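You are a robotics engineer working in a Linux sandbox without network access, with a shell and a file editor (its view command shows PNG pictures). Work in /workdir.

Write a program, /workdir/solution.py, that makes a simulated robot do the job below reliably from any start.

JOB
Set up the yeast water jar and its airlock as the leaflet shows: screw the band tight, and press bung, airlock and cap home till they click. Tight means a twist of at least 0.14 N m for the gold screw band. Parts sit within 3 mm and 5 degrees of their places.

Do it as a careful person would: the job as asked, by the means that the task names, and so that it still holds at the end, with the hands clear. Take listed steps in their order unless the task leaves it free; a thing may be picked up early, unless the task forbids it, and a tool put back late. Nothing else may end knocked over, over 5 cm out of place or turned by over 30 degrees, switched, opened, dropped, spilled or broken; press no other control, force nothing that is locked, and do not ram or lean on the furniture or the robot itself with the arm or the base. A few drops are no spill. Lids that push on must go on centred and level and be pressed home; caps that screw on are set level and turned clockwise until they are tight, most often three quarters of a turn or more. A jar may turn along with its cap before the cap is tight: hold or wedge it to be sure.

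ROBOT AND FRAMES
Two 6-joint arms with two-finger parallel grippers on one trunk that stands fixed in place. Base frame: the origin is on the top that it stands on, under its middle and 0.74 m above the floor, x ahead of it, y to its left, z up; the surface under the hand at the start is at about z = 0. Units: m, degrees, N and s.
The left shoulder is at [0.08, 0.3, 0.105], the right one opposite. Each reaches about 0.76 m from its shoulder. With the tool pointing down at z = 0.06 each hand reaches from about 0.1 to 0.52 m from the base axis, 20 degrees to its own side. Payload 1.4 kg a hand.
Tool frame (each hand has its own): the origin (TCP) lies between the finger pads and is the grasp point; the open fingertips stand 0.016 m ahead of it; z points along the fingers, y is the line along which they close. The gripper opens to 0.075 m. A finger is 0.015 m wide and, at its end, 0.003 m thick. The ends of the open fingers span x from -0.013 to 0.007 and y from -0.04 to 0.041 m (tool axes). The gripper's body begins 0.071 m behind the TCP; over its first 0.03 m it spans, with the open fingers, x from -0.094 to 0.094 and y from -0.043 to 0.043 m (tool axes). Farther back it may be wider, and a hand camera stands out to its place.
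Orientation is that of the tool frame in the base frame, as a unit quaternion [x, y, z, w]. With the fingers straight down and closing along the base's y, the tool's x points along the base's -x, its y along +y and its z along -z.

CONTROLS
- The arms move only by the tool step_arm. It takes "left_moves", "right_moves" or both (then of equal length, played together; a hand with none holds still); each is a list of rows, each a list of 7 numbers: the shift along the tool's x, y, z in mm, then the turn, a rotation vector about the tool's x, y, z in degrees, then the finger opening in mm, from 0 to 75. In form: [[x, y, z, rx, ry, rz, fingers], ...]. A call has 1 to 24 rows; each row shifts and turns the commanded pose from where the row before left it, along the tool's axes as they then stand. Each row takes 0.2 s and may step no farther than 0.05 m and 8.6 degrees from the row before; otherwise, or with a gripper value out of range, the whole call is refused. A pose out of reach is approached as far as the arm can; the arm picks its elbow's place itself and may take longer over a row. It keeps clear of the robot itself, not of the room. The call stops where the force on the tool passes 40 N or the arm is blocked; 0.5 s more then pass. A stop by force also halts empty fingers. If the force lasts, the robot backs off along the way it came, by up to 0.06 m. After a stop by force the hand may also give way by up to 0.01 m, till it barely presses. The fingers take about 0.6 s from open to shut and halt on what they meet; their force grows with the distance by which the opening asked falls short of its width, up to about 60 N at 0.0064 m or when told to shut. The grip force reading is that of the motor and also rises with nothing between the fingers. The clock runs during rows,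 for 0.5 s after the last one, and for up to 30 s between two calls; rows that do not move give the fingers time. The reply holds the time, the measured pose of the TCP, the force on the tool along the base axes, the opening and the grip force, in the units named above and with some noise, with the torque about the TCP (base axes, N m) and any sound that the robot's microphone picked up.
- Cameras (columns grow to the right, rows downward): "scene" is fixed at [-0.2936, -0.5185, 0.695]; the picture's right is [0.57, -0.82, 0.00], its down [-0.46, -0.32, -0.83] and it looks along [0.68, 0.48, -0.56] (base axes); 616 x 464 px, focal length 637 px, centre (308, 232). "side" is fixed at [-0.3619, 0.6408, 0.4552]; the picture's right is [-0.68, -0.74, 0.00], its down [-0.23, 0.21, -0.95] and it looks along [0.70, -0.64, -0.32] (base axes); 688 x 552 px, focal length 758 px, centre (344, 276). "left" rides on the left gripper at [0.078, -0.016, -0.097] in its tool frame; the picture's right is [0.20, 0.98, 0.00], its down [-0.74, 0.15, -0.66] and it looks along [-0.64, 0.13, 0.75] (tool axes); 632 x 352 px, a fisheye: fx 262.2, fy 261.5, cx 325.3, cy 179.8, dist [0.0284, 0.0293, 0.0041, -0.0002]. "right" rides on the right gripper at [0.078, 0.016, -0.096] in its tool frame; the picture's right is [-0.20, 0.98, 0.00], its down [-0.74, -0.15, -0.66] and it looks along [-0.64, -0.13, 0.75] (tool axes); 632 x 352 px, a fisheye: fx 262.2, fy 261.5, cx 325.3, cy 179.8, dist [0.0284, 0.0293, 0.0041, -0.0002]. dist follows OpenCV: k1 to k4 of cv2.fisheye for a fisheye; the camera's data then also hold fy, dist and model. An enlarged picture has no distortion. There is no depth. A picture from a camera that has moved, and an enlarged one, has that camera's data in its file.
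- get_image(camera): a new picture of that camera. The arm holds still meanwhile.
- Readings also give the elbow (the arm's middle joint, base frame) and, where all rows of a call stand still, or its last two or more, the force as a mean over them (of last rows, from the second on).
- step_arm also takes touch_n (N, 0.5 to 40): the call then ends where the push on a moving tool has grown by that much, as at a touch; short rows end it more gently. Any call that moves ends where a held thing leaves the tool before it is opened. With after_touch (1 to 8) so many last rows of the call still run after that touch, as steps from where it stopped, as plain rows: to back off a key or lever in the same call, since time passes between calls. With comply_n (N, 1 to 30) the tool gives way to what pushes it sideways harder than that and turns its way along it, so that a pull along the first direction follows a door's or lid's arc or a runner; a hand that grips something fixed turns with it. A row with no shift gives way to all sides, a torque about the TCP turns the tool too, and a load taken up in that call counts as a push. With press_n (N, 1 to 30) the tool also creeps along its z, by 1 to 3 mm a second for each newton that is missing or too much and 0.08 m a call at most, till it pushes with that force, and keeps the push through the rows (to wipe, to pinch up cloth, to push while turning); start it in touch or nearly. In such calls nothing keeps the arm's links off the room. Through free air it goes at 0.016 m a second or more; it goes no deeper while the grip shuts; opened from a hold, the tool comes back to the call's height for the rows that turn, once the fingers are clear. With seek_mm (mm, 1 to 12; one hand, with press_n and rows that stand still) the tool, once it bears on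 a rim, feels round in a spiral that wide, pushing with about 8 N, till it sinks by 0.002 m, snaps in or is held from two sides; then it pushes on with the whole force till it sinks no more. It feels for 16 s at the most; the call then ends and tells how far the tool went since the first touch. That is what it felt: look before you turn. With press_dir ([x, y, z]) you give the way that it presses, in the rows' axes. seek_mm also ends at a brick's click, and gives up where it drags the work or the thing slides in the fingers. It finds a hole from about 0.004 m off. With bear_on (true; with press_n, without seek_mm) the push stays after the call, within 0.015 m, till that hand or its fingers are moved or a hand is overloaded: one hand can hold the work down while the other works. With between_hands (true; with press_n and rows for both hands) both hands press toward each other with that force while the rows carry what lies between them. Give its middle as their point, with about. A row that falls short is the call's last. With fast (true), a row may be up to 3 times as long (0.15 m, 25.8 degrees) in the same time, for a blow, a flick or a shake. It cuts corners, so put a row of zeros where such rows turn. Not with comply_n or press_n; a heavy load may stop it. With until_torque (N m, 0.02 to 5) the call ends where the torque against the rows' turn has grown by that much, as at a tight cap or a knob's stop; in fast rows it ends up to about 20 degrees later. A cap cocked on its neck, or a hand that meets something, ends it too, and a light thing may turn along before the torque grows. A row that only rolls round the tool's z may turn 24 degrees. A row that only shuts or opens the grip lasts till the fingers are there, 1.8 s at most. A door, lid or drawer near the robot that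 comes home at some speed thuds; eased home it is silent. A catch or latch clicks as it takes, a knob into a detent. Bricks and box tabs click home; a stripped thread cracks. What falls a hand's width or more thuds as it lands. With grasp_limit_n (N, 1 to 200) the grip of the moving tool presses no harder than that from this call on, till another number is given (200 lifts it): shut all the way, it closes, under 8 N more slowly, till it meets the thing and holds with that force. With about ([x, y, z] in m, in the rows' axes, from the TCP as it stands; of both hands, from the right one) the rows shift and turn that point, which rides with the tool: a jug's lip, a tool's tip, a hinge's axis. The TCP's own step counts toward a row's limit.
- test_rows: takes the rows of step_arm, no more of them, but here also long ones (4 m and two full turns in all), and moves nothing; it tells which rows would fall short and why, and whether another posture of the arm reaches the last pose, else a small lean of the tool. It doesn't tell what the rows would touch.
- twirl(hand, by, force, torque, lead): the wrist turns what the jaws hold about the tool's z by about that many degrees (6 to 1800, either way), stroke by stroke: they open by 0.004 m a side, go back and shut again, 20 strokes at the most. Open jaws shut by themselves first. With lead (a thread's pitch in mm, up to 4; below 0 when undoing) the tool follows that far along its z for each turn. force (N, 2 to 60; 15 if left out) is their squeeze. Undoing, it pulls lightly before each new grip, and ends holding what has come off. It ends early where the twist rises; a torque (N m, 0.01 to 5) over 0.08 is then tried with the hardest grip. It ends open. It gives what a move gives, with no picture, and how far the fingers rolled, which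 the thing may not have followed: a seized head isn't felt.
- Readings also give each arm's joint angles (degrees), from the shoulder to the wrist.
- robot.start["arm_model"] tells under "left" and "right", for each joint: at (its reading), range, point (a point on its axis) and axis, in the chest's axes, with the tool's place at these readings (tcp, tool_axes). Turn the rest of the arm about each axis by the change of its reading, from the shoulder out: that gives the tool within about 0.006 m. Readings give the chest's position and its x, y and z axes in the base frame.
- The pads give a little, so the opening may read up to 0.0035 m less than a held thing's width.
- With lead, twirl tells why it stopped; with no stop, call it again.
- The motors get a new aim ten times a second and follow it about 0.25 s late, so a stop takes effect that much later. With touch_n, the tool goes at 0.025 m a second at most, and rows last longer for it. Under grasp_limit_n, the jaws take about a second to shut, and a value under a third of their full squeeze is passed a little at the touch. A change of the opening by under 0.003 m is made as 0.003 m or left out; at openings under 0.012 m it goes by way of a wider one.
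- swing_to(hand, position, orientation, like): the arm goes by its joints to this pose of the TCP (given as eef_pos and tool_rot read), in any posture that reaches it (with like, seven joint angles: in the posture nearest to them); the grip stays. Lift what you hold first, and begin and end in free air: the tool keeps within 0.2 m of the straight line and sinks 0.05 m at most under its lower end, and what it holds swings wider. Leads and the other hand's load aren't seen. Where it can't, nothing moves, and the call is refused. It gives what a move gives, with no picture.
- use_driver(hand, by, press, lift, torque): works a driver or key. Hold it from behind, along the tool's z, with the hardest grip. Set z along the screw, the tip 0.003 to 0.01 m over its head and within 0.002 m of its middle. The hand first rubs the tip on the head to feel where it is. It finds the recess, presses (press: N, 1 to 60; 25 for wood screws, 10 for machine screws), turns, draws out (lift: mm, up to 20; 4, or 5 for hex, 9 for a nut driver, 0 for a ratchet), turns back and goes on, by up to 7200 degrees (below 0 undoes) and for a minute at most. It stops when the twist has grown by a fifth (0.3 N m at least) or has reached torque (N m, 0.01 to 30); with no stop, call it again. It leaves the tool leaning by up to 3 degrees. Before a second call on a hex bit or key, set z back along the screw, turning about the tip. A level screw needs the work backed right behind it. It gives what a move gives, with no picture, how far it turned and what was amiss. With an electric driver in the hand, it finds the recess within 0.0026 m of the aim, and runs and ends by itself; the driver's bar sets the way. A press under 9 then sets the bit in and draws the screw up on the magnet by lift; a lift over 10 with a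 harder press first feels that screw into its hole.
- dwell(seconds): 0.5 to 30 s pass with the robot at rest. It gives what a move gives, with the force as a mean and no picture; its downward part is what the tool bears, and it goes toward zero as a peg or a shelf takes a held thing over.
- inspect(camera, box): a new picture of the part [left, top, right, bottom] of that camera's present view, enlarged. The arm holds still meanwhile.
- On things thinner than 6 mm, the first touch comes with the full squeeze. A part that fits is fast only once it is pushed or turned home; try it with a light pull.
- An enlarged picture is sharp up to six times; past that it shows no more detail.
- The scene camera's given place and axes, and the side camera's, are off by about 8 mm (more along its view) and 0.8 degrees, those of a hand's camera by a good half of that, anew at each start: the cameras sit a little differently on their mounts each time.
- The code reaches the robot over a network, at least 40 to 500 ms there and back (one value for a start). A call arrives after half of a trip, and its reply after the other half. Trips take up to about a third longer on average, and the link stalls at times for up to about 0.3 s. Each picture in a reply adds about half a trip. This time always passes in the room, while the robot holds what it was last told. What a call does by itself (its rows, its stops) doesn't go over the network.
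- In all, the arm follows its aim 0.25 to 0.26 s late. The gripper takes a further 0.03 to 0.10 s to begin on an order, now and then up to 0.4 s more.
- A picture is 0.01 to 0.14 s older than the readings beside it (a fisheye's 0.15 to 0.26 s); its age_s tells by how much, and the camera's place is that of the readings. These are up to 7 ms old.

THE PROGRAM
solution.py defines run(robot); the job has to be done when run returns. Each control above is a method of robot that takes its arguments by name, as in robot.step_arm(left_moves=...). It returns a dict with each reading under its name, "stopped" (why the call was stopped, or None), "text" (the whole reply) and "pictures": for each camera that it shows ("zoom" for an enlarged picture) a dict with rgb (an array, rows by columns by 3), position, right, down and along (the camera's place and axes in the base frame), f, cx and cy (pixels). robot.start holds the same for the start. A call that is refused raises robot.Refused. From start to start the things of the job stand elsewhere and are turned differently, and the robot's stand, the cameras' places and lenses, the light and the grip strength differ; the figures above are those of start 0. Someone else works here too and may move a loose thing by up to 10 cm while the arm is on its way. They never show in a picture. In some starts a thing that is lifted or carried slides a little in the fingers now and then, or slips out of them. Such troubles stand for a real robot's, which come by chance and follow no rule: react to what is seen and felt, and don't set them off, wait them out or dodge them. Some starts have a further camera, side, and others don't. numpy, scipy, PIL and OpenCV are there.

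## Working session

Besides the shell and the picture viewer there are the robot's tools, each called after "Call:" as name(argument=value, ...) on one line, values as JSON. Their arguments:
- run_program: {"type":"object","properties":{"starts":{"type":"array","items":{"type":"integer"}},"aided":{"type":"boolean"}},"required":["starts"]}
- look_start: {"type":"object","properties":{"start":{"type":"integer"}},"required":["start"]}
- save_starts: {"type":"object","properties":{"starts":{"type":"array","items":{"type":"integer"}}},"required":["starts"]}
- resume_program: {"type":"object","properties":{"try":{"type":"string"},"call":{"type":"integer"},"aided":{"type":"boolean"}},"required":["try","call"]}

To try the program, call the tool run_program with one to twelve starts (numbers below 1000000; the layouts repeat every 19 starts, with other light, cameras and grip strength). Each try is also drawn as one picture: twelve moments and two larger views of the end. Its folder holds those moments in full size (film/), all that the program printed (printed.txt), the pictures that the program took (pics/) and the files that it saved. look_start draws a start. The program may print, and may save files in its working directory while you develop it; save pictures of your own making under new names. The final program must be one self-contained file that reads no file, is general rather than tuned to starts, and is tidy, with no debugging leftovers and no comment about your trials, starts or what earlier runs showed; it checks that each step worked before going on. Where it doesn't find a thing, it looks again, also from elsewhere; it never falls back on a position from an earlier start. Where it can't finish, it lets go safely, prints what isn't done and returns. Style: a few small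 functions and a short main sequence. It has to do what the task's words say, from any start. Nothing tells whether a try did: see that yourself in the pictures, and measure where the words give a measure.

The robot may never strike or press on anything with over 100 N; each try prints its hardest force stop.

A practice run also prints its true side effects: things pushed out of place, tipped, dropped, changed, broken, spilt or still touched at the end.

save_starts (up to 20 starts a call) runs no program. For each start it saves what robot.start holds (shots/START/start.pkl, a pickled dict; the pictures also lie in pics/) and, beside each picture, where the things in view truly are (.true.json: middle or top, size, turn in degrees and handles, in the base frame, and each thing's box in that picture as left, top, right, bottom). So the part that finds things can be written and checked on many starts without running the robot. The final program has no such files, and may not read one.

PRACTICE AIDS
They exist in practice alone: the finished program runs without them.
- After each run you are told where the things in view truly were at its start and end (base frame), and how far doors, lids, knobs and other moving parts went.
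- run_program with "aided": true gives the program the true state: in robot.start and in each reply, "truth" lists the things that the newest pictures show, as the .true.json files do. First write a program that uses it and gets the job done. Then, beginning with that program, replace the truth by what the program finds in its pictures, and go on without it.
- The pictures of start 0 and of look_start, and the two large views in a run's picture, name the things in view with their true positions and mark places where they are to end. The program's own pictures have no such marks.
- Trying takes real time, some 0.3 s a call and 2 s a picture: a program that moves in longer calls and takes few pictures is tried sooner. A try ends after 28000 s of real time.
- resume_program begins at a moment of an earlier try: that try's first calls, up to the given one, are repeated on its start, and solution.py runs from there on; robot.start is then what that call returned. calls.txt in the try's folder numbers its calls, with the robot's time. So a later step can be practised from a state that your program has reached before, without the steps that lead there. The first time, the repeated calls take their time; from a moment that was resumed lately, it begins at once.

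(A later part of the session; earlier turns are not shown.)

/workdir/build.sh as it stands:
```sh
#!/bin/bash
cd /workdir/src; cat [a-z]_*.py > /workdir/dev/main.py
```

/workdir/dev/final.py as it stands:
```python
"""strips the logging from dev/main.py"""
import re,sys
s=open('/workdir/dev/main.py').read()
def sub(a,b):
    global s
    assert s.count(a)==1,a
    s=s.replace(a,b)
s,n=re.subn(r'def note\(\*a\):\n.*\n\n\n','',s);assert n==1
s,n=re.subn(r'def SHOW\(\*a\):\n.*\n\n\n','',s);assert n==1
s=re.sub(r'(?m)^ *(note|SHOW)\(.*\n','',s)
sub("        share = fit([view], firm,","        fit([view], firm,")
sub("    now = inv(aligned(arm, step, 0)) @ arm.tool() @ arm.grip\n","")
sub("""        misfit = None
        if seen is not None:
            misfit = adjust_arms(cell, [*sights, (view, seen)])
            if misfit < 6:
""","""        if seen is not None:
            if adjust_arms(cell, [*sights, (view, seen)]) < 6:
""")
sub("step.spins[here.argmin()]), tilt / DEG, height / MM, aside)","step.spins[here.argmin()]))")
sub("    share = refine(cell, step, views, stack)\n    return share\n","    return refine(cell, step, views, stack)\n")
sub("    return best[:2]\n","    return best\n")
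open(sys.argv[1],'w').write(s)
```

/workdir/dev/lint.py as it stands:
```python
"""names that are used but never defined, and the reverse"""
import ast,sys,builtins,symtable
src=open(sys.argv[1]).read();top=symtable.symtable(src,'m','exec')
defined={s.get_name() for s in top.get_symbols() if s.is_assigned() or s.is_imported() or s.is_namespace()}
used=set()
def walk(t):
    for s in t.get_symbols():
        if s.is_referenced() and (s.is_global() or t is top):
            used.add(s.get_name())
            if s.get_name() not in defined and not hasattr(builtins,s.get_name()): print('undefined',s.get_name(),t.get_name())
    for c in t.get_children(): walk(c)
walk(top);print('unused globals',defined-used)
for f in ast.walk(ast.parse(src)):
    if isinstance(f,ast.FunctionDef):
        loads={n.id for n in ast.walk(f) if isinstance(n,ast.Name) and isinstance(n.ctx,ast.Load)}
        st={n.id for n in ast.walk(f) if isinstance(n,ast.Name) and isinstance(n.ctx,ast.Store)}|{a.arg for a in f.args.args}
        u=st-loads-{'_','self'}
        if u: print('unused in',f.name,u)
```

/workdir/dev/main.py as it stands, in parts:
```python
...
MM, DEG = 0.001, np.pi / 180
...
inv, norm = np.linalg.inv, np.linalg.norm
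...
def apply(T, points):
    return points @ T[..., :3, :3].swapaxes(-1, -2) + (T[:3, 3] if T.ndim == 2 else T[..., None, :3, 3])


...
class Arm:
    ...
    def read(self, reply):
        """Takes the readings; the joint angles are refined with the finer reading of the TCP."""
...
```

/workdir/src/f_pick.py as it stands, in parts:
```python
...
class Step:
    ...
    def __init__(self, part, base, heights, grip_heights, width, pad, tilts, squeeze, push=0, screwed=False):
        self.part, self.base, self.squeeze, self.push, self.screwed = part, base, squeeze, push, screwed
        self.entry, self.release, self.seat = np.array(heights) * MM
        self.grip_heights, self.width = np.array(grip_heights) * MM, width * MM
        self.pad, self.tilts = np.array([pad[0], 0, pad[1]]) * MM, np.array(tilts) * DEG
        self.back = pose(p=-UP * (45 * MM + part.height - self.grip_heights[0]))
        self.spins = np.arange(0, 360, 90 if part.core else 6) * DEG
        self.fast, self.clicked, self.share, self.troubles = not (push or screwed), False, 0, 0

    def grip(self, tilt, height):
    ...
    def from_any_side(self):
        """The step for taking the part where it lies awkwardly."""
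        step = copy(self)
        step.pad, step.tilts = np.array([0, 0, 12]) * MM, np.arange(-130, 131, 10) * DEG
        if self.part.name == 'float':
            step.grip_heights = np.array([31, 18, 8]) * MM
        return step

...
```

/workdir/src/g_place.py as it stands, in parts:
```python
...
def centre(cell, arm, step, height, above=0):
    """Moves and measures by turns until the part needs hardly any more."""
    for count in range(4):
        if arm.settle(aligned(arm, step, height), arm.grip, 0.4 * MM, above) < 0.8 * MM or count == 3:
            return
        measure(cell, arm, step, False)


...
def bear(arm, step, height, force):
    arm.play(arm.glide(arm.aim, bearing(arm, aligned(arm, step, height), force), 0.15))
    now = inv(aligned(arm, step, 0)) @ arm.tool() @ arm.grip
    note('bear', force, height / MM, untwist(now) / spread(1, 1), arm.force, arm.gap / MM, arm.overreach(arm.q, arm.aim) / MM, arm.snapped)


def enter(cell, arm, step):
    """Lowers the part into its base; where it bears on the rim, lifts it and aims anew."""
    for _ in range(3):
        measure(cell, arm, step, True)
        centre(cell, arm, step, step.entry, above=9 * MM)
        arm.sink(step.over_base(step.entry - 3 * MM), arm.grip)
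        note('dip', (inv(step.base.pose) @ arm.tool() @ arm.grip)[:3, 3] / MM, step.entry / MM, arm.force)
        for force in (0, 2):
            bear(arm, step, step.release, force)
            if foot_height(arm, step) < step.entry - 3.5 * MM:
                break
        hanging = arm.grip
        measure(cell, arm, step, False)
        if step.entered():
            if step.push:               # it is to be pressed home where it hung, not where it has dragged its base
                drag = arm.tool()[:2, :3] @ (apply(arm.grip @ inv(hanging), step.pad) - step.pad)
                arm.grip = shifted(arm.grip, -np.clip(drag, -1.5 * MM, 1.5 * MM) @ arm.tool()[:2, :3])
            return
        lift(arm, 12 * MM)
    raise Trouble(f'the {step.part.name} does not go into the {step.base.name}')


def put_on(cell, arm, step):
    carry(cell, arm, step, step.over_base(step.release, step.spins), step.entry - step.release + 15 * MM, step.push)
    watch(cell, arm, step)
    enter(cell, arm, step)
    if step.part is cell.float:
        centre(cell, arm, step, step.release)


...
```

```bash
cd /workdir; python3 - <<'E'
import re
p='src/g_place.py'; s=open(p).read()
old='''def enter(cell, arm, step):
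    """Lowers the part into its base; where it bears on the rim, lifts it and aims anew."""
'''
new='''def release_height(arm, step):
    """Where to let go; a part that drops in is held so high that the fingertips stay clear of the rim."""
    tips = apply(inv(arm.grip), np.array([[7, 0, 16], [-4, 0, 16]]) * MM)[:, 2].min()
    return np.clip(step.entry + 4.5 * MM - tips, step.release, step.entry - 8 * MM) if step.drops else step.release


''' + old
assert old in s; s=s.replace(old,new)
old="            bear(arm, step, step.release, force)\n"
assert old in s; s=s.replace(old,"            bear(arm, step, release_height(arm, step), force)\n")
old='''    if step.part is cell.float:
        centre(cell, arm, step, step.release)
'''
assert old in s; s=s.replace(old,'''    if step.drops:
        centre(cell, arm, step, release_height(arm, step))
''')
open(p,'w').write(s)
p='src/f_pick.py'; s=open(p).read()
old="        self.fast, self.clicked, self.share, self.troubles = not (push or screwed), False, 0, 0\n"
new="        self.drops = self.release - self.seat > 20 * MM\n"+old
assert old in s; s=s.replace(old,new)
old="        if self.part.name == 'float':\n"
assert old in s; s=s.replace(old,"        if self.drops:\n")
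open(p,'w').write(s)
E
grep -n "drops" src/*.py; ./build.sh; cd dev; timeout 500 python3 t5.py 1 6
```

```text
src/f_pick.py:17:        self.drops = self.release - self.seat > 20 * MM
src/f_pick.py:57:        if self.drops:
src/g_place.py:101:    """Where to let go; a part that drops in is held so high that the fingertips stay clear of the rim."""
src/g_place.py:103:    return np.clip(step.entry + 4.5 * MM - tips, step.release, step.entry - 8 * MM) if step.drops else step.release
src/g_place.py:132:    if step.drops:
1: ov66|air 12 l-55 o44 h65 a-2|ov102|air 3 l40 o54 h67 a0|ov102|cap 4 l35 |ov85|  25 421
6: ov74|air 7 l-50 o54 h52 a0|ov111|air 3 l40 o54 h67 a0|ov106|cap inf|cap 4 l40 |cap 2 r20 |cap 4 l40 |ov106|  17 452
```

```bash
cd /workdir/dev; python3 final.py /workdir/solution.py; python3 lint.py /workdir/solution.py; cp /workdir/solution.py final_042.py; diff final_040.py final_042.py; wc -l /workdir/solution.py; python3 -c "
for s in [1027,1029,1030,1031,1032,1038,1040,1041,1044,1026,1034,1042]: print(s, s%19, end='; ')"
```

```text
unused globals {'run'}
1120a1121
>         self.drops = self.release - self.seat > 20 * MM
1160c1161
<         if self.part.name == 'float':
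---
>         if self.drops:
1487a1489,1494
> def release_height(arm, step):
>     """Where to let go; a part that drops in is held so high that the fingertips stay clear of the rim."""
>     tips = apply(inv(arm.grip), np.array([[7, 0, 16], [-4, 0, 16]]) * MM)[:, 2].min()
>     return np.clip(step.entry + 4.5 * MM - tips, step.release, step.entry - 8 * MM) if step.drops else step.release
> 
> 
1495c1502
<             bear(arm, step, step.release, force)
---
>             bear(arm, step, release_height(arm, step), force)
1513,1514c1520,1521
<     if step.part is cell.float:
<         centre(cell, arm, step, step.release)
---
>     if step.drops:
>         centre(cell, arm, step, release_height(arm, step))
1692 /workdir/solution.py
1027 1; 1029 3; 1030 4; 1031 5; 1032 6; 1038 12; 1040 14; 1041 15; 1044 18; 1026 0; 1034 8; 1042 16; 
```

Call:
run_program(starts=[1026,1027,1029,1030,1031,1032,1034,1038,1040,1041,1042,1044])

```text
start 1026: the program ran to its end; ended at 1279 s after 853 calls; force stops 0; side effects: none; picture: runs/042_start1026/film.png
truly, at the start (base frame, m): blue jar stand middle [0.335, 0.037, 0.032], turned 177.0 degrees; yeast water jar middle [0.444, 0.188, 0.075], turned 178.0 degrees; green-rimmed raisin strainer middle [0.225, 0.233, 0.027], turned -21.0 degrees; white lid disc middle [0.31, 0.33, 0.022], turned -90.0 degrees; yellow float middle [0.25, -0.186, 0.03], turned -43.0 degrees; gold screw band middle [0.385, 0.278, 0.022], turned -8.0 degrees; rubber bung middle [0.212, 0.076, 0.024], turned -100.0 degrees; clear airlock middle [0.344, -0.156, 0.031], turned 12.0 degrees; blue vent cap middle [0.344, -0.229, 0.018], turned -39.0 degrees; airlock rest middle [0.41, -0.095, 0.023], turned -90.0 degrees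; airlock board middle [0.37, 0.07, 0.006], turned -90.0 degrees; airlock leaflet middle [0.645, -0.17, 0.133], turned -90.0 degrees; napkin middle [0.548, -0.566, 0.026], its own corners [[0.475, -0.494, 0.001], [0.531, -0.618, 0.001], [0.5, -0.659, 0.01], [0.69, -0.5, 0.003]], 23% lying open; dark trug handle middle [0.425, 0.69, 0.008], turned -90.0 degrees; trug middle [0.593, 0.667, 0.065], turned -93.0 degrees; windmill board middle [0.345, 0.07, -0.275], turned -90.0 degrees
truly, at the end (base frame, m): blue jar stand middle [0.335, 0.037, 0.032], turned 176.0 degrees; yeast water jar middle [0.335, 0.037, 0.087], turned 176.0 degrees; green-rimmed raisin strainer middle [0.335, 0.037, 0.141], turned -89.0 degrees; white lid disc middle [0.335, 0.036, 0.159], turned -146.0 degrees; yellow float middle [0.336, 0.036, 0.206], turned -18.0 degrees; gold screw band middle [0.335, 0.037, 0.151], turned 168.0 degrees; rubber bung middle [0.335, 0.036, 0.168], turned -89.0 degrees; clear airlock middle [0.335, 0.036, 0.198], turned -68.0 degrees; blue vent cap middle [0.335, 0.036, 0.232], turned -17.0 degrees; dark trug handle middle [0.425, 0.69, 0.008], turned -90.0 degrees; napkin middle [0.548, -0.566, 0.026], its own corners [[0.475, -0.494, 0.001], [0.531, -0.618, 0.001], [0.5, -0.659, 0.01], [0.69, -0.5, 0.003]], 23% lying open
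Done.

start 1027: the program ran to its end; ended at 1973 s after 1017 calls; force stops 0; side effects: none; picture: runs/042_start1027/film.png
truly, at the start (base frame, m): blue jar stand middle [0.357, 0.101, 0.032], turned 108.0 degrees; yeast water jar middle [0.49, 0.179, 0.075], turned -169.0 degrees; green-rimmed raisin strainer middle [0.225, 0.218, 0.027], turned -116.0 degrees; white lid disc middle [0.321, 0.251, 0.022], turned 177.0 degrees; yellow float middle [0.175, 0.042, 0.012], turned -90.0 degrees; gold screw band middle [0.505, 0.3, 0.022], turned -50.0 degrees; rubber bung middle [0.229, -0.094, 0.024], turned 87.0 degrees; clear airlock middle [0.44, -0.038, 0.031], turned -11.0 degrees; blue vent cap middle [0.367, -0.177, 0.018], turned 69.0 degrees; airlock rest middle [0.41, -0.095, 0.023], turned -90.0 degrees; airlock board middle [0.37, 0.07, 0.006], turned -90.0 degrees; airlock leaflet middle [0.65, -0.155, 0.133], turned -90.0 degrees; napkin middle [0.548, -0.566, 0.026], its own corners [[0.475, -0.494, 0.001], [0.531, -0.618, 0.001], [0.5, -0.659, 0.01], [0.69, -0.5, 0.003]], 23% lying open; dark trug handle middle [0.425, 0.69, 0.008], turned -90.0 degrees; trug middle [0.593, 0.683, 0.065], turned -94.0 degrees
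truly, at the end (base frame, m): blue jar stand middle [0.357, 0.101, 0.032], turned 108.0 degrees; yeast water jar middle [0.357, 0.101, 0.087], turned 106.0 degrees; green-rimmed raisin strainer middle [0.358, 0.102, 0.141], turned -174.0 degrees; white lid disc middle [0.358, 0.101, 0.159], turned 149.0 degrees; yellow float middle [0.175, 0.042, 0.012], turned -90.0 degrees; gold screw band middle [0.357, 0.101, 0.151], turned 78.0 degrees; rubber bung middle [0.359, 0.1, 0.173], turned 60.0 degrees; clear airlock middle [0.44, -0.038, 0.031], turned -11.0 degrees; blue vent cap middle [0.367, -0.177, 0.018], turned 69.0 degrees; dark trug handle middle [0.425, 0.69, 0.008], turned -90.0 degrees; napkin middle [0.548, -0.566, 0.026], its own corners [[0.475, -0.494, 0.001], [0.531, -0.618, 0.001], [0.5, -0.659, 0.01], [0.69, -0.5, 0.003]], 23% lying open
bung: the left arm stopped: stopped in row 1 (left hand): the held thing left the tool; the commanded pose is now the measured one
bung: the left arm stopped: stopped in row 8 (left hand): the held thing left the tool; the commanded pose is now the measured one
bung: the bung is not seen over the disc
bung: the bung cannot be found
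bung: the bung cannot be found
bung: the bung cannot be found
bung: the bung cannot be found
Not done: bung, airlock, float, cap

start 1029: the program ran to its end; ended at 1233 s after 839 calls; force stops 0; side effects: none; picture: runs/042_start1029/film.png
truly, at the start (base frame, m): blue jar stand middle [0.3, 0.02, 0.032], turned -90.0 degrees; yeast water jar middle [0.419, 0.35, 0.075], turned 46.0 degrees; green-rimmed raisin strainer middle [0.151, 0.224, 0.027], turned 55.0 degrees; white lid disc middle [0.26, 0.28, 0.022], turned -90.0 degrees; yellow float middle [0.158, -0.029, 0.03], turned -53.0 degrees; gold screw band middle [0.424, 0.053, 0.022], turned 73.0 degrees; rubber bung middle [0.155, 0.07, 0.024], turned -165.0 degrees; clear airlock middle [0.451, -0.173, 0.031], turned -15.0 degrees; blue vent cap middle [0.316, -0.306, 0.018], turned 171.0 degrees; airlock rest middle [0.36, -0.145, 0.023], turned -90.0 degrees; airlock leaflet middle [0.595, -0.22, 0.133], turned -90.0 degrees; airlock board middle [0.32, 0.02, 0.006], turned -90.0 degrees; napkin middle [0.498, -0.616, 0.026], its own corners [[0.425, -0.544, 0.001], [0.481, -0.668, 0.001], [0.45, -0.709, 0.01], [0.64, -0.55, 0.003]], 23% lying open; dark trug handle middle [0.375, 0.64, 0.008], turned -90.0 degrees
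truly, at the end (base frame, m): blue jar stand middle [0.3, 0.02, 0.032], turned -90.0 degrees; yeast water jar middle [0.3, 0.02, 0.087], turned -92.0 degrees; green-rimmed raisin strainer middle [0.3, 0.021, 0.141], turned -28.0 degrees; white lid disc middle [0.301, 0.021, 0.159], turned -100.0 degrees; yellow float middle [0.301, 0.021, 0.206], turned -87.0 degrees; gold screw band middle [0.3, 0.02, 0.151], turned -165.0 degrees; rubber bung middle [0.301, 0.021, 0.168], turned -135.0 degrees; clear airlock middle [0.301, 0.021, 0.198], turned 141.0 degrees; blue vent cap middle [0.301, 0.021, 0.232], turned -114.0 degrees; dark trug handle middle [0.375, 0.64, 0.008], turned -90.0 degrees; napkin middle [0.498, -0.616, 0.026], its own corners [[0.425, -0.544, 0.001], [0.481, -0.668, 0.001], [0.45, -0.709, 0.01], [0.64, -0.55, 0.003]], 23% lying open; airlock rest middle [0.36, -0.145, 0.023], turned -90.0 degrees; trug middle [0.549, 0.654, 0.065], turned -90.0 degrees
Done.

start 1030: the program ran to its end; ended at 1371 s after 911 calls; force stops 0; side effects: none; picture: runs/042_start1030/film.png
truly, at the start (base frame, m): blue jar stand middle [0.329, 0.002, 0.032], turned -70.0 degrees; yeast water jar middle [0.324, 0.197, 0.075], turned -163.0 degrees; green-rimmed raisin strainer middle [0.163, 0.202, 0.027], turned 13.0 degrees; white lid disc middle [0.26, 0.28, 0.022], turned -90.0 degrees; yellow float middle [0.229, -0.289, 0.03], turned -175.0 degrees; gold screw band middle [0.382, 0.336, 0.022], turned -14.0 degrees; rubber bung middle [0.223, -0.211, 0.024], turned 143.0 degrees; clear airlock middle [0.411, -0.268, 0.031], turned 69.0 degrees; blue vent cap middle [0.336, -0.283, 0.018], turned 19.0 degrees; airlock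 rest middle [0.36, -0.145, 0.023], turned -90.0 degrees; airlock leaflet middle [0.595, -0.22, 0.133], turned -90.0 degrees; airlock board middle [0.32, 0.02, 0.006], turned -90.0 degrees; napkin middle [0.498, -0.616, 0.026], its own corners [[0.425, -0.544, 0.001], [0.481, -0.668, 0.001], [0.45, -0.709, 0.01], [0.64, -0.55, 0.003]], 23% lying open; dark trug handle middle [0.375, 0.64, 0.008], turned -90.0 degrees; trug middle [0.547, 0.63, 0.065], turned -93.0 degrees
truly, at the end (base frame, m): blue jar stand middle [0.329, 0.002, 0.032], turned -70.0 degrees; yeast water jar middle [0.329, 0.002, 0.087], turned 108.0 degrees; green-rimmed raisin strainer middle [0.329, 0.002, 0.141], turned 59.0 degrees; white lid disc middle [0.329, 0.002, 0.159], turned -107.0 degrees; yellow float middle [0.329, 0.001, 0.206], turned -143.0 degrees; gold screw band middle [0.329, 0.002, 0.151], turned 114.0 degrees; rubber bung middle [0.329, 0.002, 0.168], turned -150.0 degrees; clear airlock middle [0.329, 0.002, 0.198], turned -107.0 degrees; blue vent cap middle [0.329, 0.002, 0.232], turned 64.0 degrees; dark trug handle middle [0.375, 0.64, 0.008], turned -90.0 degrees; napkin middle [0.498, -0.616, 0.026], its own corners [[0.425, -0.544, 0.001], [0.481, -0.668, 0.001], [0.45, -0.709, 0.01], [0.64, -0.55, 0.003]], 23% lying open; airlock rest middle [0.36, -0.145, 0.023], turned -90.0 degrees; trug middle [0.547, 0.63, 0.065], turned -93.0 degrees
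band: the band is not where it was
Done.

start 1031: the program ran to its end; ended at 1264 s after 950 calls; force stops 0; side effects: none; picture: runs/042_start1031/film.png
truly, at the start (base frame, m): blue jar stand middle [0.356, 0.041, 0.032], turned 162.0 degrees; yeast water jar middle [0.495, 0.088, 0.075], turned 129.0 degrees; green-rimmed raisin strainer middle [0.218, 0.209, 0.027], turned 36.0 degrees; white lid disc middle [0.31, 0.33, 0.022], turned -90.0 degrees; yellow float middle [0.171, 0.025, 0.012], turned 88.0 degrees; gold screw band middle [0.492, 0.322, 0.022], turned 40.0 degrees; rubber bung middle [0.284, 0.172, 0.024], turned 120.0 degrees; clear airlock middle [0.348, -0.127, 0.031], turned -99.0 degrees; blue vent cap middle [0.425, -0.228, 0.018], turned -95.0 degrees; airlock rest middle [0.41, -0.095, 0.023], turned -90.0 degrees; airlock board middle [0.37, 0.07, 0.006], turned -90.0 degrees; airlock leaflet middle [0.648, -0.171, 0.133], turned -91.0 degrees; napkin middle [0.548, -0.566, 0.026], its own corners [[0.475, -0.494, 0.001], [0.531, -0.618, 0.001], [0.5, -0.659, 0.01], [0.69, -0.5, 0.003]], 23% lying open; dark trug handle middle [0.425, 0.69, 0.008], turned -90.0 degrees
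truly, at the end (base frame, m): blue jar stand middle [0.356, 0.041, 0.032], turned 162.0 degrees; yeast water jar middle [0.356, 0.041, 0.087], turned 161.0 degrees; green-rimmed raisin strainer middle [0.357, 0.042, 0.141], turned 66.0 degrees; white lid disc middle [0.356, 0.043, 0.159], turned -141.0 degrees; yellow float middle [0.358, 0.043, 0.206], turned 150.0 degrees; gold screw band middle [0.356, 0.041, 0.151], turned -165.0 degrees; rubber bung middle [0.356, 0.043, 0.168], turned 107.0 degrees; clear airlock middle [0.356, 0.043, 0.198], turned -71.0 degrees; blue vent cap middle [0.356, 0.043, 0.232], turned -54.0 degrees; dark trug handle middle [0.425, 0.69, 0.008], turned -90.0 degrees; napkin middle [0.548, -0.566, 0.026], its own corners [[0.475, -0.494, 0.001], [0.531, -0.618, 0.001], [0.5, -0.659, 0.01], [0.69, -0.5, 0.003]], 23% lying open
Done.

start 1032: the program ran to its end; ended at 1192 s after 865 calls; force stops 0; side effects: none; picture: runs/042_start1032/film.png
truly, at the start (base frame, m): blue jar stand middle [0.418, 0.078, 0.032], turned -121.0 degrees; yeast water jar middle [0.491, 0.238, 0.075], turned 26.0 degrees; green-rimmed raisin strainer middle [0.234, 0.172, 0.027], turned -134.0 degrees; white lid disc middle [0.31, 0.33, 0.022], turned -90.0 degrees; yellow float middle [0.225, -0.039, 0.03], turned 163.0 degrees; gold screw band middle [0.445, 0.389, 0.022], turned 49.0 degrees; rubber bung middle [0.277, 0.0, 0.024], turned -100.0 degrees; clear airlock middle [0.411, -0.196, 0.031], turned -15.0 degrees; blue vent cap middle [0.464, -0.254, 0.018], turned 175.0 degrees; airlock rest middle [0.41, -0.095, 0.023], turned -90.0 degrees; airlock board middle [0.37, 0.07, 0.006], turned -90.0 degrees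; airlock leaflet middle [0.648, -0.19, 0.133], turned -90.0 degrees; napkin middle [0.548, -0.566, 0.026], its own corners [[0.475, -0.494, 0.001], [0.531, -0.618, 0.001], [0.5, -0.659, 0.01], [0.69, -0.5, 0.003]], 23% lying open; dark trug handle middle [0.425, 0.69, 0.008], turned -90.0 degrees; trug middle [0.602, 0.675, 0.065], turned -88.0 degrees
truly, at the end (base frame, m): blue jar stand middle [0.418, 0.078, 0.032], turned -121.0 degrees; yeast water jar middle [0.418, 0.078, 0.087], turned -33.0 degrees; green-rimmed raisin strainer middle [0.419, 0.077, 0.141], turned -102.0 degrees; white lid disc middle [0.419, 0.077, 0.159], turned -111.0 degrees; yellow float middle [0.42, 0.076, 0.206], turned -158.0 degrees; gold screw band middle [0.418, 0.078, 0.151], turned -179.0 degrees; rubber bung middle [0.419, 0.077, 0.168], turned -72.0 degrees; clear airlock middle [0.419, 0.077, 0.198], turned 88.0 degrees; blue vent cap middle [0.419, 0.077, 0.232], turned -113.0 degrees; dark trug handle middle [0.425, 0.69, 0.008], turned -90.0 degrees; napkin middle [0.548, -0.566, 0.026], its own corners [[0.475, -0.494, 0.001], [0.531, -0.618, 0.001], [0.5, -0.659, 0.01], [0.69, -0.5, 0.003]], 23% lying open
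Done.

start 1034: the program ran to its end; ended at 1447 s after 865 calls; force stops 0; side effects: none; picture: runs/042_start1034/film.png
truly, at the start (base frame, m): blue jar stand middle [0.382, 0.215, 0.032], turned 94.0 degrees; yeast water jar middle [0.435, 0.346, 0.075], turned 74.0 degrees; green-rimmed raisin strainer middle [0.221, 0.157, 0.027], turned 12.0 degrees; white lid disc middle [0.328, 0.373, 0.022], turned 59.0 degrees; yellow float middle [0.228, -0.067, 0.03], turned -45.0 degrees; gold screw band middle [0.424, 0.477, 0.022], turned 82.0 degrees; rubber bung middle [0.291, -0.016, 0.024], turned 165.0 degrees; clear airlock middle [0.463, 0.103, 0.031], turned 82.0 degrees; blue vent cap middle [0.439, -0.147, 0.018], turned 148.0 degrees; airlock board middle [0.37, 0.17, 0.006], turned -90.0 degrees; airlock rest middle [0.41, 0.005, 0.023], turned -90.0 degrees; napkin middle [0.548, -0.466, 0.026], its own corners [[0.475, -0.394, 0.001], [0.531, -0.518, 0.001], [0.5, -0.559, 0.01], [0.69, -0.4, 0.003]], 23% lying open; airlock leaflet middle [0.645, -0.07, 0.133], turned -90.0 degrees
truly, at the end (base frame, m): blue jar stand middle [0.382, 0.215, 0.032], turned 94.0 degrees; yeast water jar middle [0.382, 0.215, 0.087], turned 92.0 degrees; green-rimmed raisin strainer middle [0.383, 0.215, 0.141], turned 3.0 degrees; white lid disc middle [0.383, 0.215, 0.159], turned 21.0 degrees; yellow float middle [0.383, 0.214, 0.206], turned 8.0 degrees; gold screw band middle [0.382, 0.215, 0.151], turned 174.0 degrees; rubber bung middle [0.383, 0.215, 0.168], turned -153.0 degrees; clear airlock middle [0.383, 0.214, 0.198], turned 174.0 degrees; blue vent cap middle [0.383, 0.214, 0.232], turned -178.0 degrees; napkin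 middle [0.548, -0.466, 0.026], its own corners [[0.475, -0.394, 0.001], [0.531, -0.518, 0.001], [0.5, -0.559, 0.01], [0.69, -0.4, 0.003]], 23% lying open; airlock board middle [0.37, 0.17, 0.006], turned -90.0 degrees; dark trug handle middle [0.425, 0.79, 0.008], turned -90.0 degrees
Done.

start 1038: the program ran to its end; ended at 1852 s after 1124 calls; force stops 0; side effects: none; picture: runs/042_start1038/film.png
truly, at the start (base frame, m): blue jar stand middle [0.39, 0.019, 0.032], turned -135.0 degrees; yeast water jar middle [0.382, 0.254, 0.075], turned -156.0 degrees; green-rimmed raisin strainer middle [0.166, 0.199, 0.027], turned -58.0 degrees; white lid disc middle [0.26, 0.28, 0.022], turned -90.0 degrees; yellow float middle [0.184, 0.008, 0.03], turned 19.0 degrees; gold screw band middle [0.358, 0.34, 0.022], turned 11.0 degrees; rubber bung middle [0.159, -0.17, 0.024], turned -71.0 degrees; clear airlock middle [0.441, -0.221, 0.031], turned -18.0 degrees; blue vent cap middle [0.306, -0.283, 0.018], turned -148.0 degrees; airlock rest middle [0.36, -0.145, 0.023], turned -90.0 degrees; airlock leaflet middle [0.595, -0.22, 0.133], turned -90.0 degrees; airlock board middle [0.32, 0.02, 0.006], turned -90.0 degrees; napkin middle [0.498, -0.616, 0.026], its own corners [[0.425, -0.544, 0.001], [0.481, -0.668, 0.001], [0.45, -0.709, 0.01], [0.64, -0.55, 0.003]], 23% lying open; dark trug handle middle [0.375, 0.64, 0.008], turned -90.0 degrees; trug middle [0.544, 0.631, 0.065], turned -93.0 degrees
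truly, at the end (base frame, m): blue jar stand middle [0.39, 0.019, 0.032], turned -135.0 degrees; yeast water jar middle [0.39, 0.019, 0.087], turned 133.0 degrees; green-rimmed raisin strainer middle [0.39, 0.019, 0.141], turned -6.0 degrees; white lid disc middle [0.39, 0.019, 0.159], turned -156.0 degrees; yellow float middle [0.184, 0.008, 0.03], turned 19.0 degrees; gold screw band middle [0.39, 0.019, 0.151], turned 135.0 degrees; rubber bung middle [0.391, 0.018, 0.174], turned 3.0 degrees; clear airlock middle [0.441, -0.221, 0.031], turned -18.0 degrees; blue vent cap middle [0.306, -0.283, 0.018], turned -148.0 degrees; dark trug handle middle [0.375, 0.64, 0.008], turned -90.0 degrees; napkin middle [0.498, -0.616, 0.026], its own corners [[0.425, -0.544, 0.001], [0.481, -0.668, 0.001], [0.45, -0.709, 0.01], [0.64, -0.55, 0.003]], 23% lying open; trug middle [0.544, 0.631, 0.065], turned -93.0 degrees; airlock rest middle [0.36, -0.145, 0.023], turned -90.0 degrees
bung: the bung is not seen over the disc
bung: the bung cannot be found
bung: the bung cannot be found
bung: the bung cannot be found
bung: the bung cannot be found
bung: the bung cannot be found
bung: the bung cannot be found
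bung: the bung cannot be found
Not done: bung, airlock, float, cap

start 1040: the program ran to its end; ended at 1586 s after 913 calls; force stops 0; side effects: none; picture: runs/042_start1040/film.png
truly, at the start (base frame, m): blue jar stand middle [0.377, -0.063, 0.032], turned -93.0 degrees; yeast water jar middle [0.446, 0.082, 0.075], turned -84.0 degrees; green-rimmed raisin strainer middle [0.209, 0.165, 0.027], turned 70.0 degrees; white lid disc middle [0.31, 0.23, 0.022], turned -90.0 degrees; yellow float middle [0.261, -0.31, 0.03], turned 102.0 degrees; gold screw band middle [0.389, 0.311, 0.022], turned 77.0 degrees; rubber bung middle [0.26, -0.142, 0.024], turned -141.0 degrees; clear airlock middle [0.447, -0.256, 0.031], turned -173.0 degrees; blue vent cap middle [0.447, -0.31, 0.018], turned -11.0 degrees; airlock rest middle [0.41, -0.195, 0.023], turned -90.0 degrees; airlock leaflet middle [0.645, -0.27, 0.133], turned -90.0 degrees; airlock board middle [0.37, -0.03, 0.006], turned -90.0 degrees; dark trug handle middle [0.425, 0.59, 0.008], turned -90.0 degrees; trug middle [0.61, 0.563, 0.065], turned -88.0 degrees; napkin middle [0.548, -0.666, 0.026], its own corners [[0.475, -0.594, 0.001], [0.531, -0.718, 0.001], [0.5, -0.759, 0.01], [0.69, -0.6, 0.003]], 23% lying open
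truly, at the end (base frame, m): blue jar stand middle [0.377, -0.063, 0.032], turned -93.0 degrees; yeast water jar middle [0.377, -0.064, 0.087], turned 176.0 degrees; green-rimmed raisin strainer middle [0.378, -0.063, 0.141], turned 26.0 degrees; white lid disc middle [0.378, -0.063, 0.159], turned -94.0 degrees; yellow float middle [0.379, -0.062, 0.206], turned 130.0 degrees; gold screw band middle [0.377, -0.064, 0.151], turned -151.0 degrees; rubber bung middle [0.378, -0.063, 0.168], turned -159.0 degrees; clear airlock middle [0.378, -0.063, 0.198], turned -111.0 degrees; blue vent cap middle [0.378, -0.063, 0.232], turned 29.0 degrees; dark trug handle middle [0.425, 0.59, 0.008], turned -90.0 degrees; airlock rest middle [0.41, -0.195, 0.023], turned -90.0 degrees; napkin middle [0.548, -0.666, 0.026], its own corners [[0.475, -0.594, 0.001], [0.531, -0.718, 0.001], [0.5, -0.759, 0.01], [0.69, -0.6, 0.003]], 23% lying open
disc: the disc is not where it was
Done.

start 1041: the program ran to its end; ended at 1568 s after 836 calls; force stops 0; side effects: none; picture: runs/042_start1041/film.png
truly, at the start (base frame, m): blue jar stand middle [0.342, 0.013, 0.032], turned -166.0 degrees; yeast water jar middle [0.477, 0.094, 0.075], turned 5.0 degrees; green-rimmed raisin strainer middle [0.229, 0.199, 0.027], turned 19.0 degrees; white lid disc middle [0.328, 0.168, 0.022], turned 6.0 degrees; yellow float middle [0.202, -0.015, 0.03], turned 164.0 degrees; gold screw band middle [0.48, 0.324, 0.022], turned 100.0 degrees; rubber bung middle [0.272, -0.103, 0.024], turned 87.0 degrees; clear airlock middle [0.506, -0.106, 0.031], turned 53.0 degrees; blue vent cap middle [0.401, -0.35, 0.018], turned 93.0 degrees; airlock rest middle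 [0.41, -0.145, 0.023], turned -90.0 degrees; airlock leaflet middle [0.645, -0.22, 0.133], turned -90.0 degrees; airlock board middle [0.37, 0.02, 0.006], turned -90.0 degrees; dark trug handle middle [0.425, 0.64, 0.008], turned -90.0 degrees; napkin middle [0.548, -0.616, 0.026], its own corners [[0.475, -0.544, 0.001], [0.531, -0.668, 0.001], [0.5, -0.709, 0.01], [0.69, -0.55, 0.003]], 23% lying open; trug middle [0.593, 0.642, 0.065], turned -92.0 degrees
truly, at the end (base frame, m): blue jar stand middle [0.342, 0.013, 0.032], turned -167.0 degrees; yeast water jar middle [0.342, 0.013, 0.087], turned -78.0 degrees; green-rimmed raisin strainer middle [0.343, 0.013, 0.141], turned -36.0 degrees; white lid disc middle [0.343, 0.013, 0.159], turned -18.0 degrees; yellow float middle [0.344, 0.014, 0.206], turned 142.0 degrees; gold screw band middle [0.342, 0.013, 0.151], turned -158.0 degrees; rubber bung middle [0.343, 0.013, 0.168], turned 127.0 degrees; clear airlock middle [0.343, 0.013, 0.198], turned -88.0 degrees; blue vent cap middle [0.343, 0.013, 0.232], turned 145.0 degrees; dark trug handle middle [0.425, 0.64, 0.008], turned -90.0 degrees; napkin middle [0.548, -0.616, 0.026], its own corners [[0.475, -0.544, 0.001], [0.531, -0.668, 0.001], [0.5, -0.709, 0.01], [0.69, -0.55, 0.003]], 23% lying open; airlock rest middle [0.41, -0.145, 0.023], turned -90.0 degrees
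Done.

start 1042: the program ran to its end; ended at 1391 s after 977 calls; force stops 0; side effects: none; picture: runs/042_start1042/film.png
truly, at the start (base frame, m): blue jar stand middle [0.46, 0.067, 0.032], turned -89.0 degrees; yeast water jar middle [0.401, 0.254, 0.075], turned 83.0 degrees; green-rimmed raisin strainer middle [0.28, 0.144, 0.027], turned -64.0 degrees; white lid disc middle [0.31, 0.33, 0.022], turned -90.0 degrees; yellow float middle [0.176, -0.015, 0.012], turned -90.0 degrees; gold screw band middle [0.365, 0.434, 0.022], turned 171.0 degrees; rubber bung middle [0.216, 0.167, 0.024], turned -58.0 degrees; clear airlock middle [0.411, -0.28, 0.031], turned -83.0 degrees; blue vent cap middle [0.366, -0.189, 0.018], turned -13.0 degrees; airlock rest middle [0.41, -0.095, 0.023], turned -90.0 degrees; airlock board middle [0.37, 0.07, 0.006], turned -90.0 degrees; airlock leaflet middle [0.645, -0.17, 0.133], turned -90.0 degrees; napkin middle [0.548, -0.566, 0.026], its own corners [[0.475, -0.494, 0.001], [0.531, -0.618, 0.001], [0.5, -0.659, 0.01], [0.69, -0.5, 0.003]], 23% lying open; dark trug handle middle [0.425, 0.69, 0.008], turned -90.0 degrees
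truly, at the end (base frame, m): blue jar stand middle [0.46, 0.067, 0.032], turned -89.0 degrees; yeast water jar middle [0.46, 0.067, 0.087], turned 89.0 degrees; green-rimmed raisin strainer middle [0.46, 0.067, 0.141], turned -61.0 degrees; white lid disc middle [0.461, 0.067, 0.159], turned -111.0 degrees; yellow float middle [0.461, 0.068, 0.206], turned 15.0 degrees; gold screw band middle [0.46, 0.067, 0.151], turned -23.0 degrees; rubber bung middle [0.461, 0.067, 0.168], turned -31.0 degrees; clear airlock middle [0.461, 0.067, 0.198], turned -169.0 degrees; blue vent cap middle [0.461, 0.067, 0.232], turned 67.0 degrees; dark trug handle middle [0.425, 0.69, 0.008], turned -90.0 degrees; napkin middle [0.548, -0.566, 0.026], its own corners [[0.475, -0.494, 0.001], [0.531, -0.618, 0.001], [0.5, -0.659, 0.01], [0.69, -0.5, 0.003]], 23% lying open
bung: the left arm stopped: stopped in row 8 (left hand): the held thing left the tool; the commanded pose is now the measured one
cap: the cap is not where it was
Done.

start 1044: the program ran to its end; ended at 1417 s after 984 calls; force stops 0; side effects: none; picture: runs/042_start1044/film.png
truly, at the start (base frame, m): blue jar stand middle [0.284, 0.014, 0.032], turned -135.0 degrees; yeast water jar middle [0.433, 0.05, 0.075], turned -109.0 degrees; green-rimmed raisin strainer middle [0.162, 0.205, 0.027], turned 35.0 degrees; white lid disc middle [0.26, 0.28, 0.022], turned -90.0 degrees; yellow float middle [0.129, 0.014, 0.012], turned 95.0 degrees; gold screw band middle [0.383, 0.282, 0.022], turned -90.0 degrees; rubber bung middle [0.221, -0.114, 0.024], turned 2.0 degrees; clear airlock middle [0.435, -0.28, 0.031], turned -117.0 degrees; blue vent cap middle [0.301, -0.244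, 0.018], turned -23.0 degrees; airlock rest middle [0.36, -0.145, 0.023], turned -90.0 degrees; airlock leaflet middle [0.595, -0.22, 0.133], turned -90.0 degrees; airlock board middle [0.32, 0.02, 0.006], turned -90.0 degrees; napkin middle [0.498, -0.616, 0.026], its own corners [[0.425, -0.544, 0.001], [0.481, -0.668, 0.001], [0.45, -0.709, 0.01], [0.64, -0.55, 0.003]], 23% lying open; dark trug handle middle [0.375, 0.64, 0.008], turned -90.0 degrees; trug middle [0.542, 0.63, 0.065], turned -89.0 degrees
truly, at the end (base frame, m): blue jar stand middle [0.284, 0.014, 0.032], turned -135.0 degrees; yeast water jar middle [0.284, 0.014, 0.087], turned -137.0 degrees; green-rimmed raisin strainer middle [0.284, 0.015, 0.141], turned 83.0 degrees; white lid disc middle [0.284, 0.015, 0.159], turned -107.0 degrees; yellow float middle [0.284, 0.015, 0.206], turned -80.0 degrees; gold screw band middle [0.284, 0.014, 0.151], turned 54.0 degrees; rubber bung middle [0.284, 0.015, 0.168], turned 10.0 degrees; clear airlock middle [0.284, 0.015, 0.198], turned -81.0 degrees; blue vent cap middle [0.284, 0.015, 0.232], turned 1.0 degrees; dark trug handle middle [0.375, 0.64, 0.008], turned -90.0 degrees; napkin middle [0.498, -0.616, 0.026], its own corners [[0.425, -0.544, 0.001], [0.481, -0.668, 0.001], [0.45, -0.709, 0.01], [0.64, -0.55, 0.003]], 23% lying open; trug middle [0.542, 0.63, 0.065], turned -89.0 degrees; airlock rest middle [0.36, -0.145, 0.023], turned -90.0 degrees
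Done.
```

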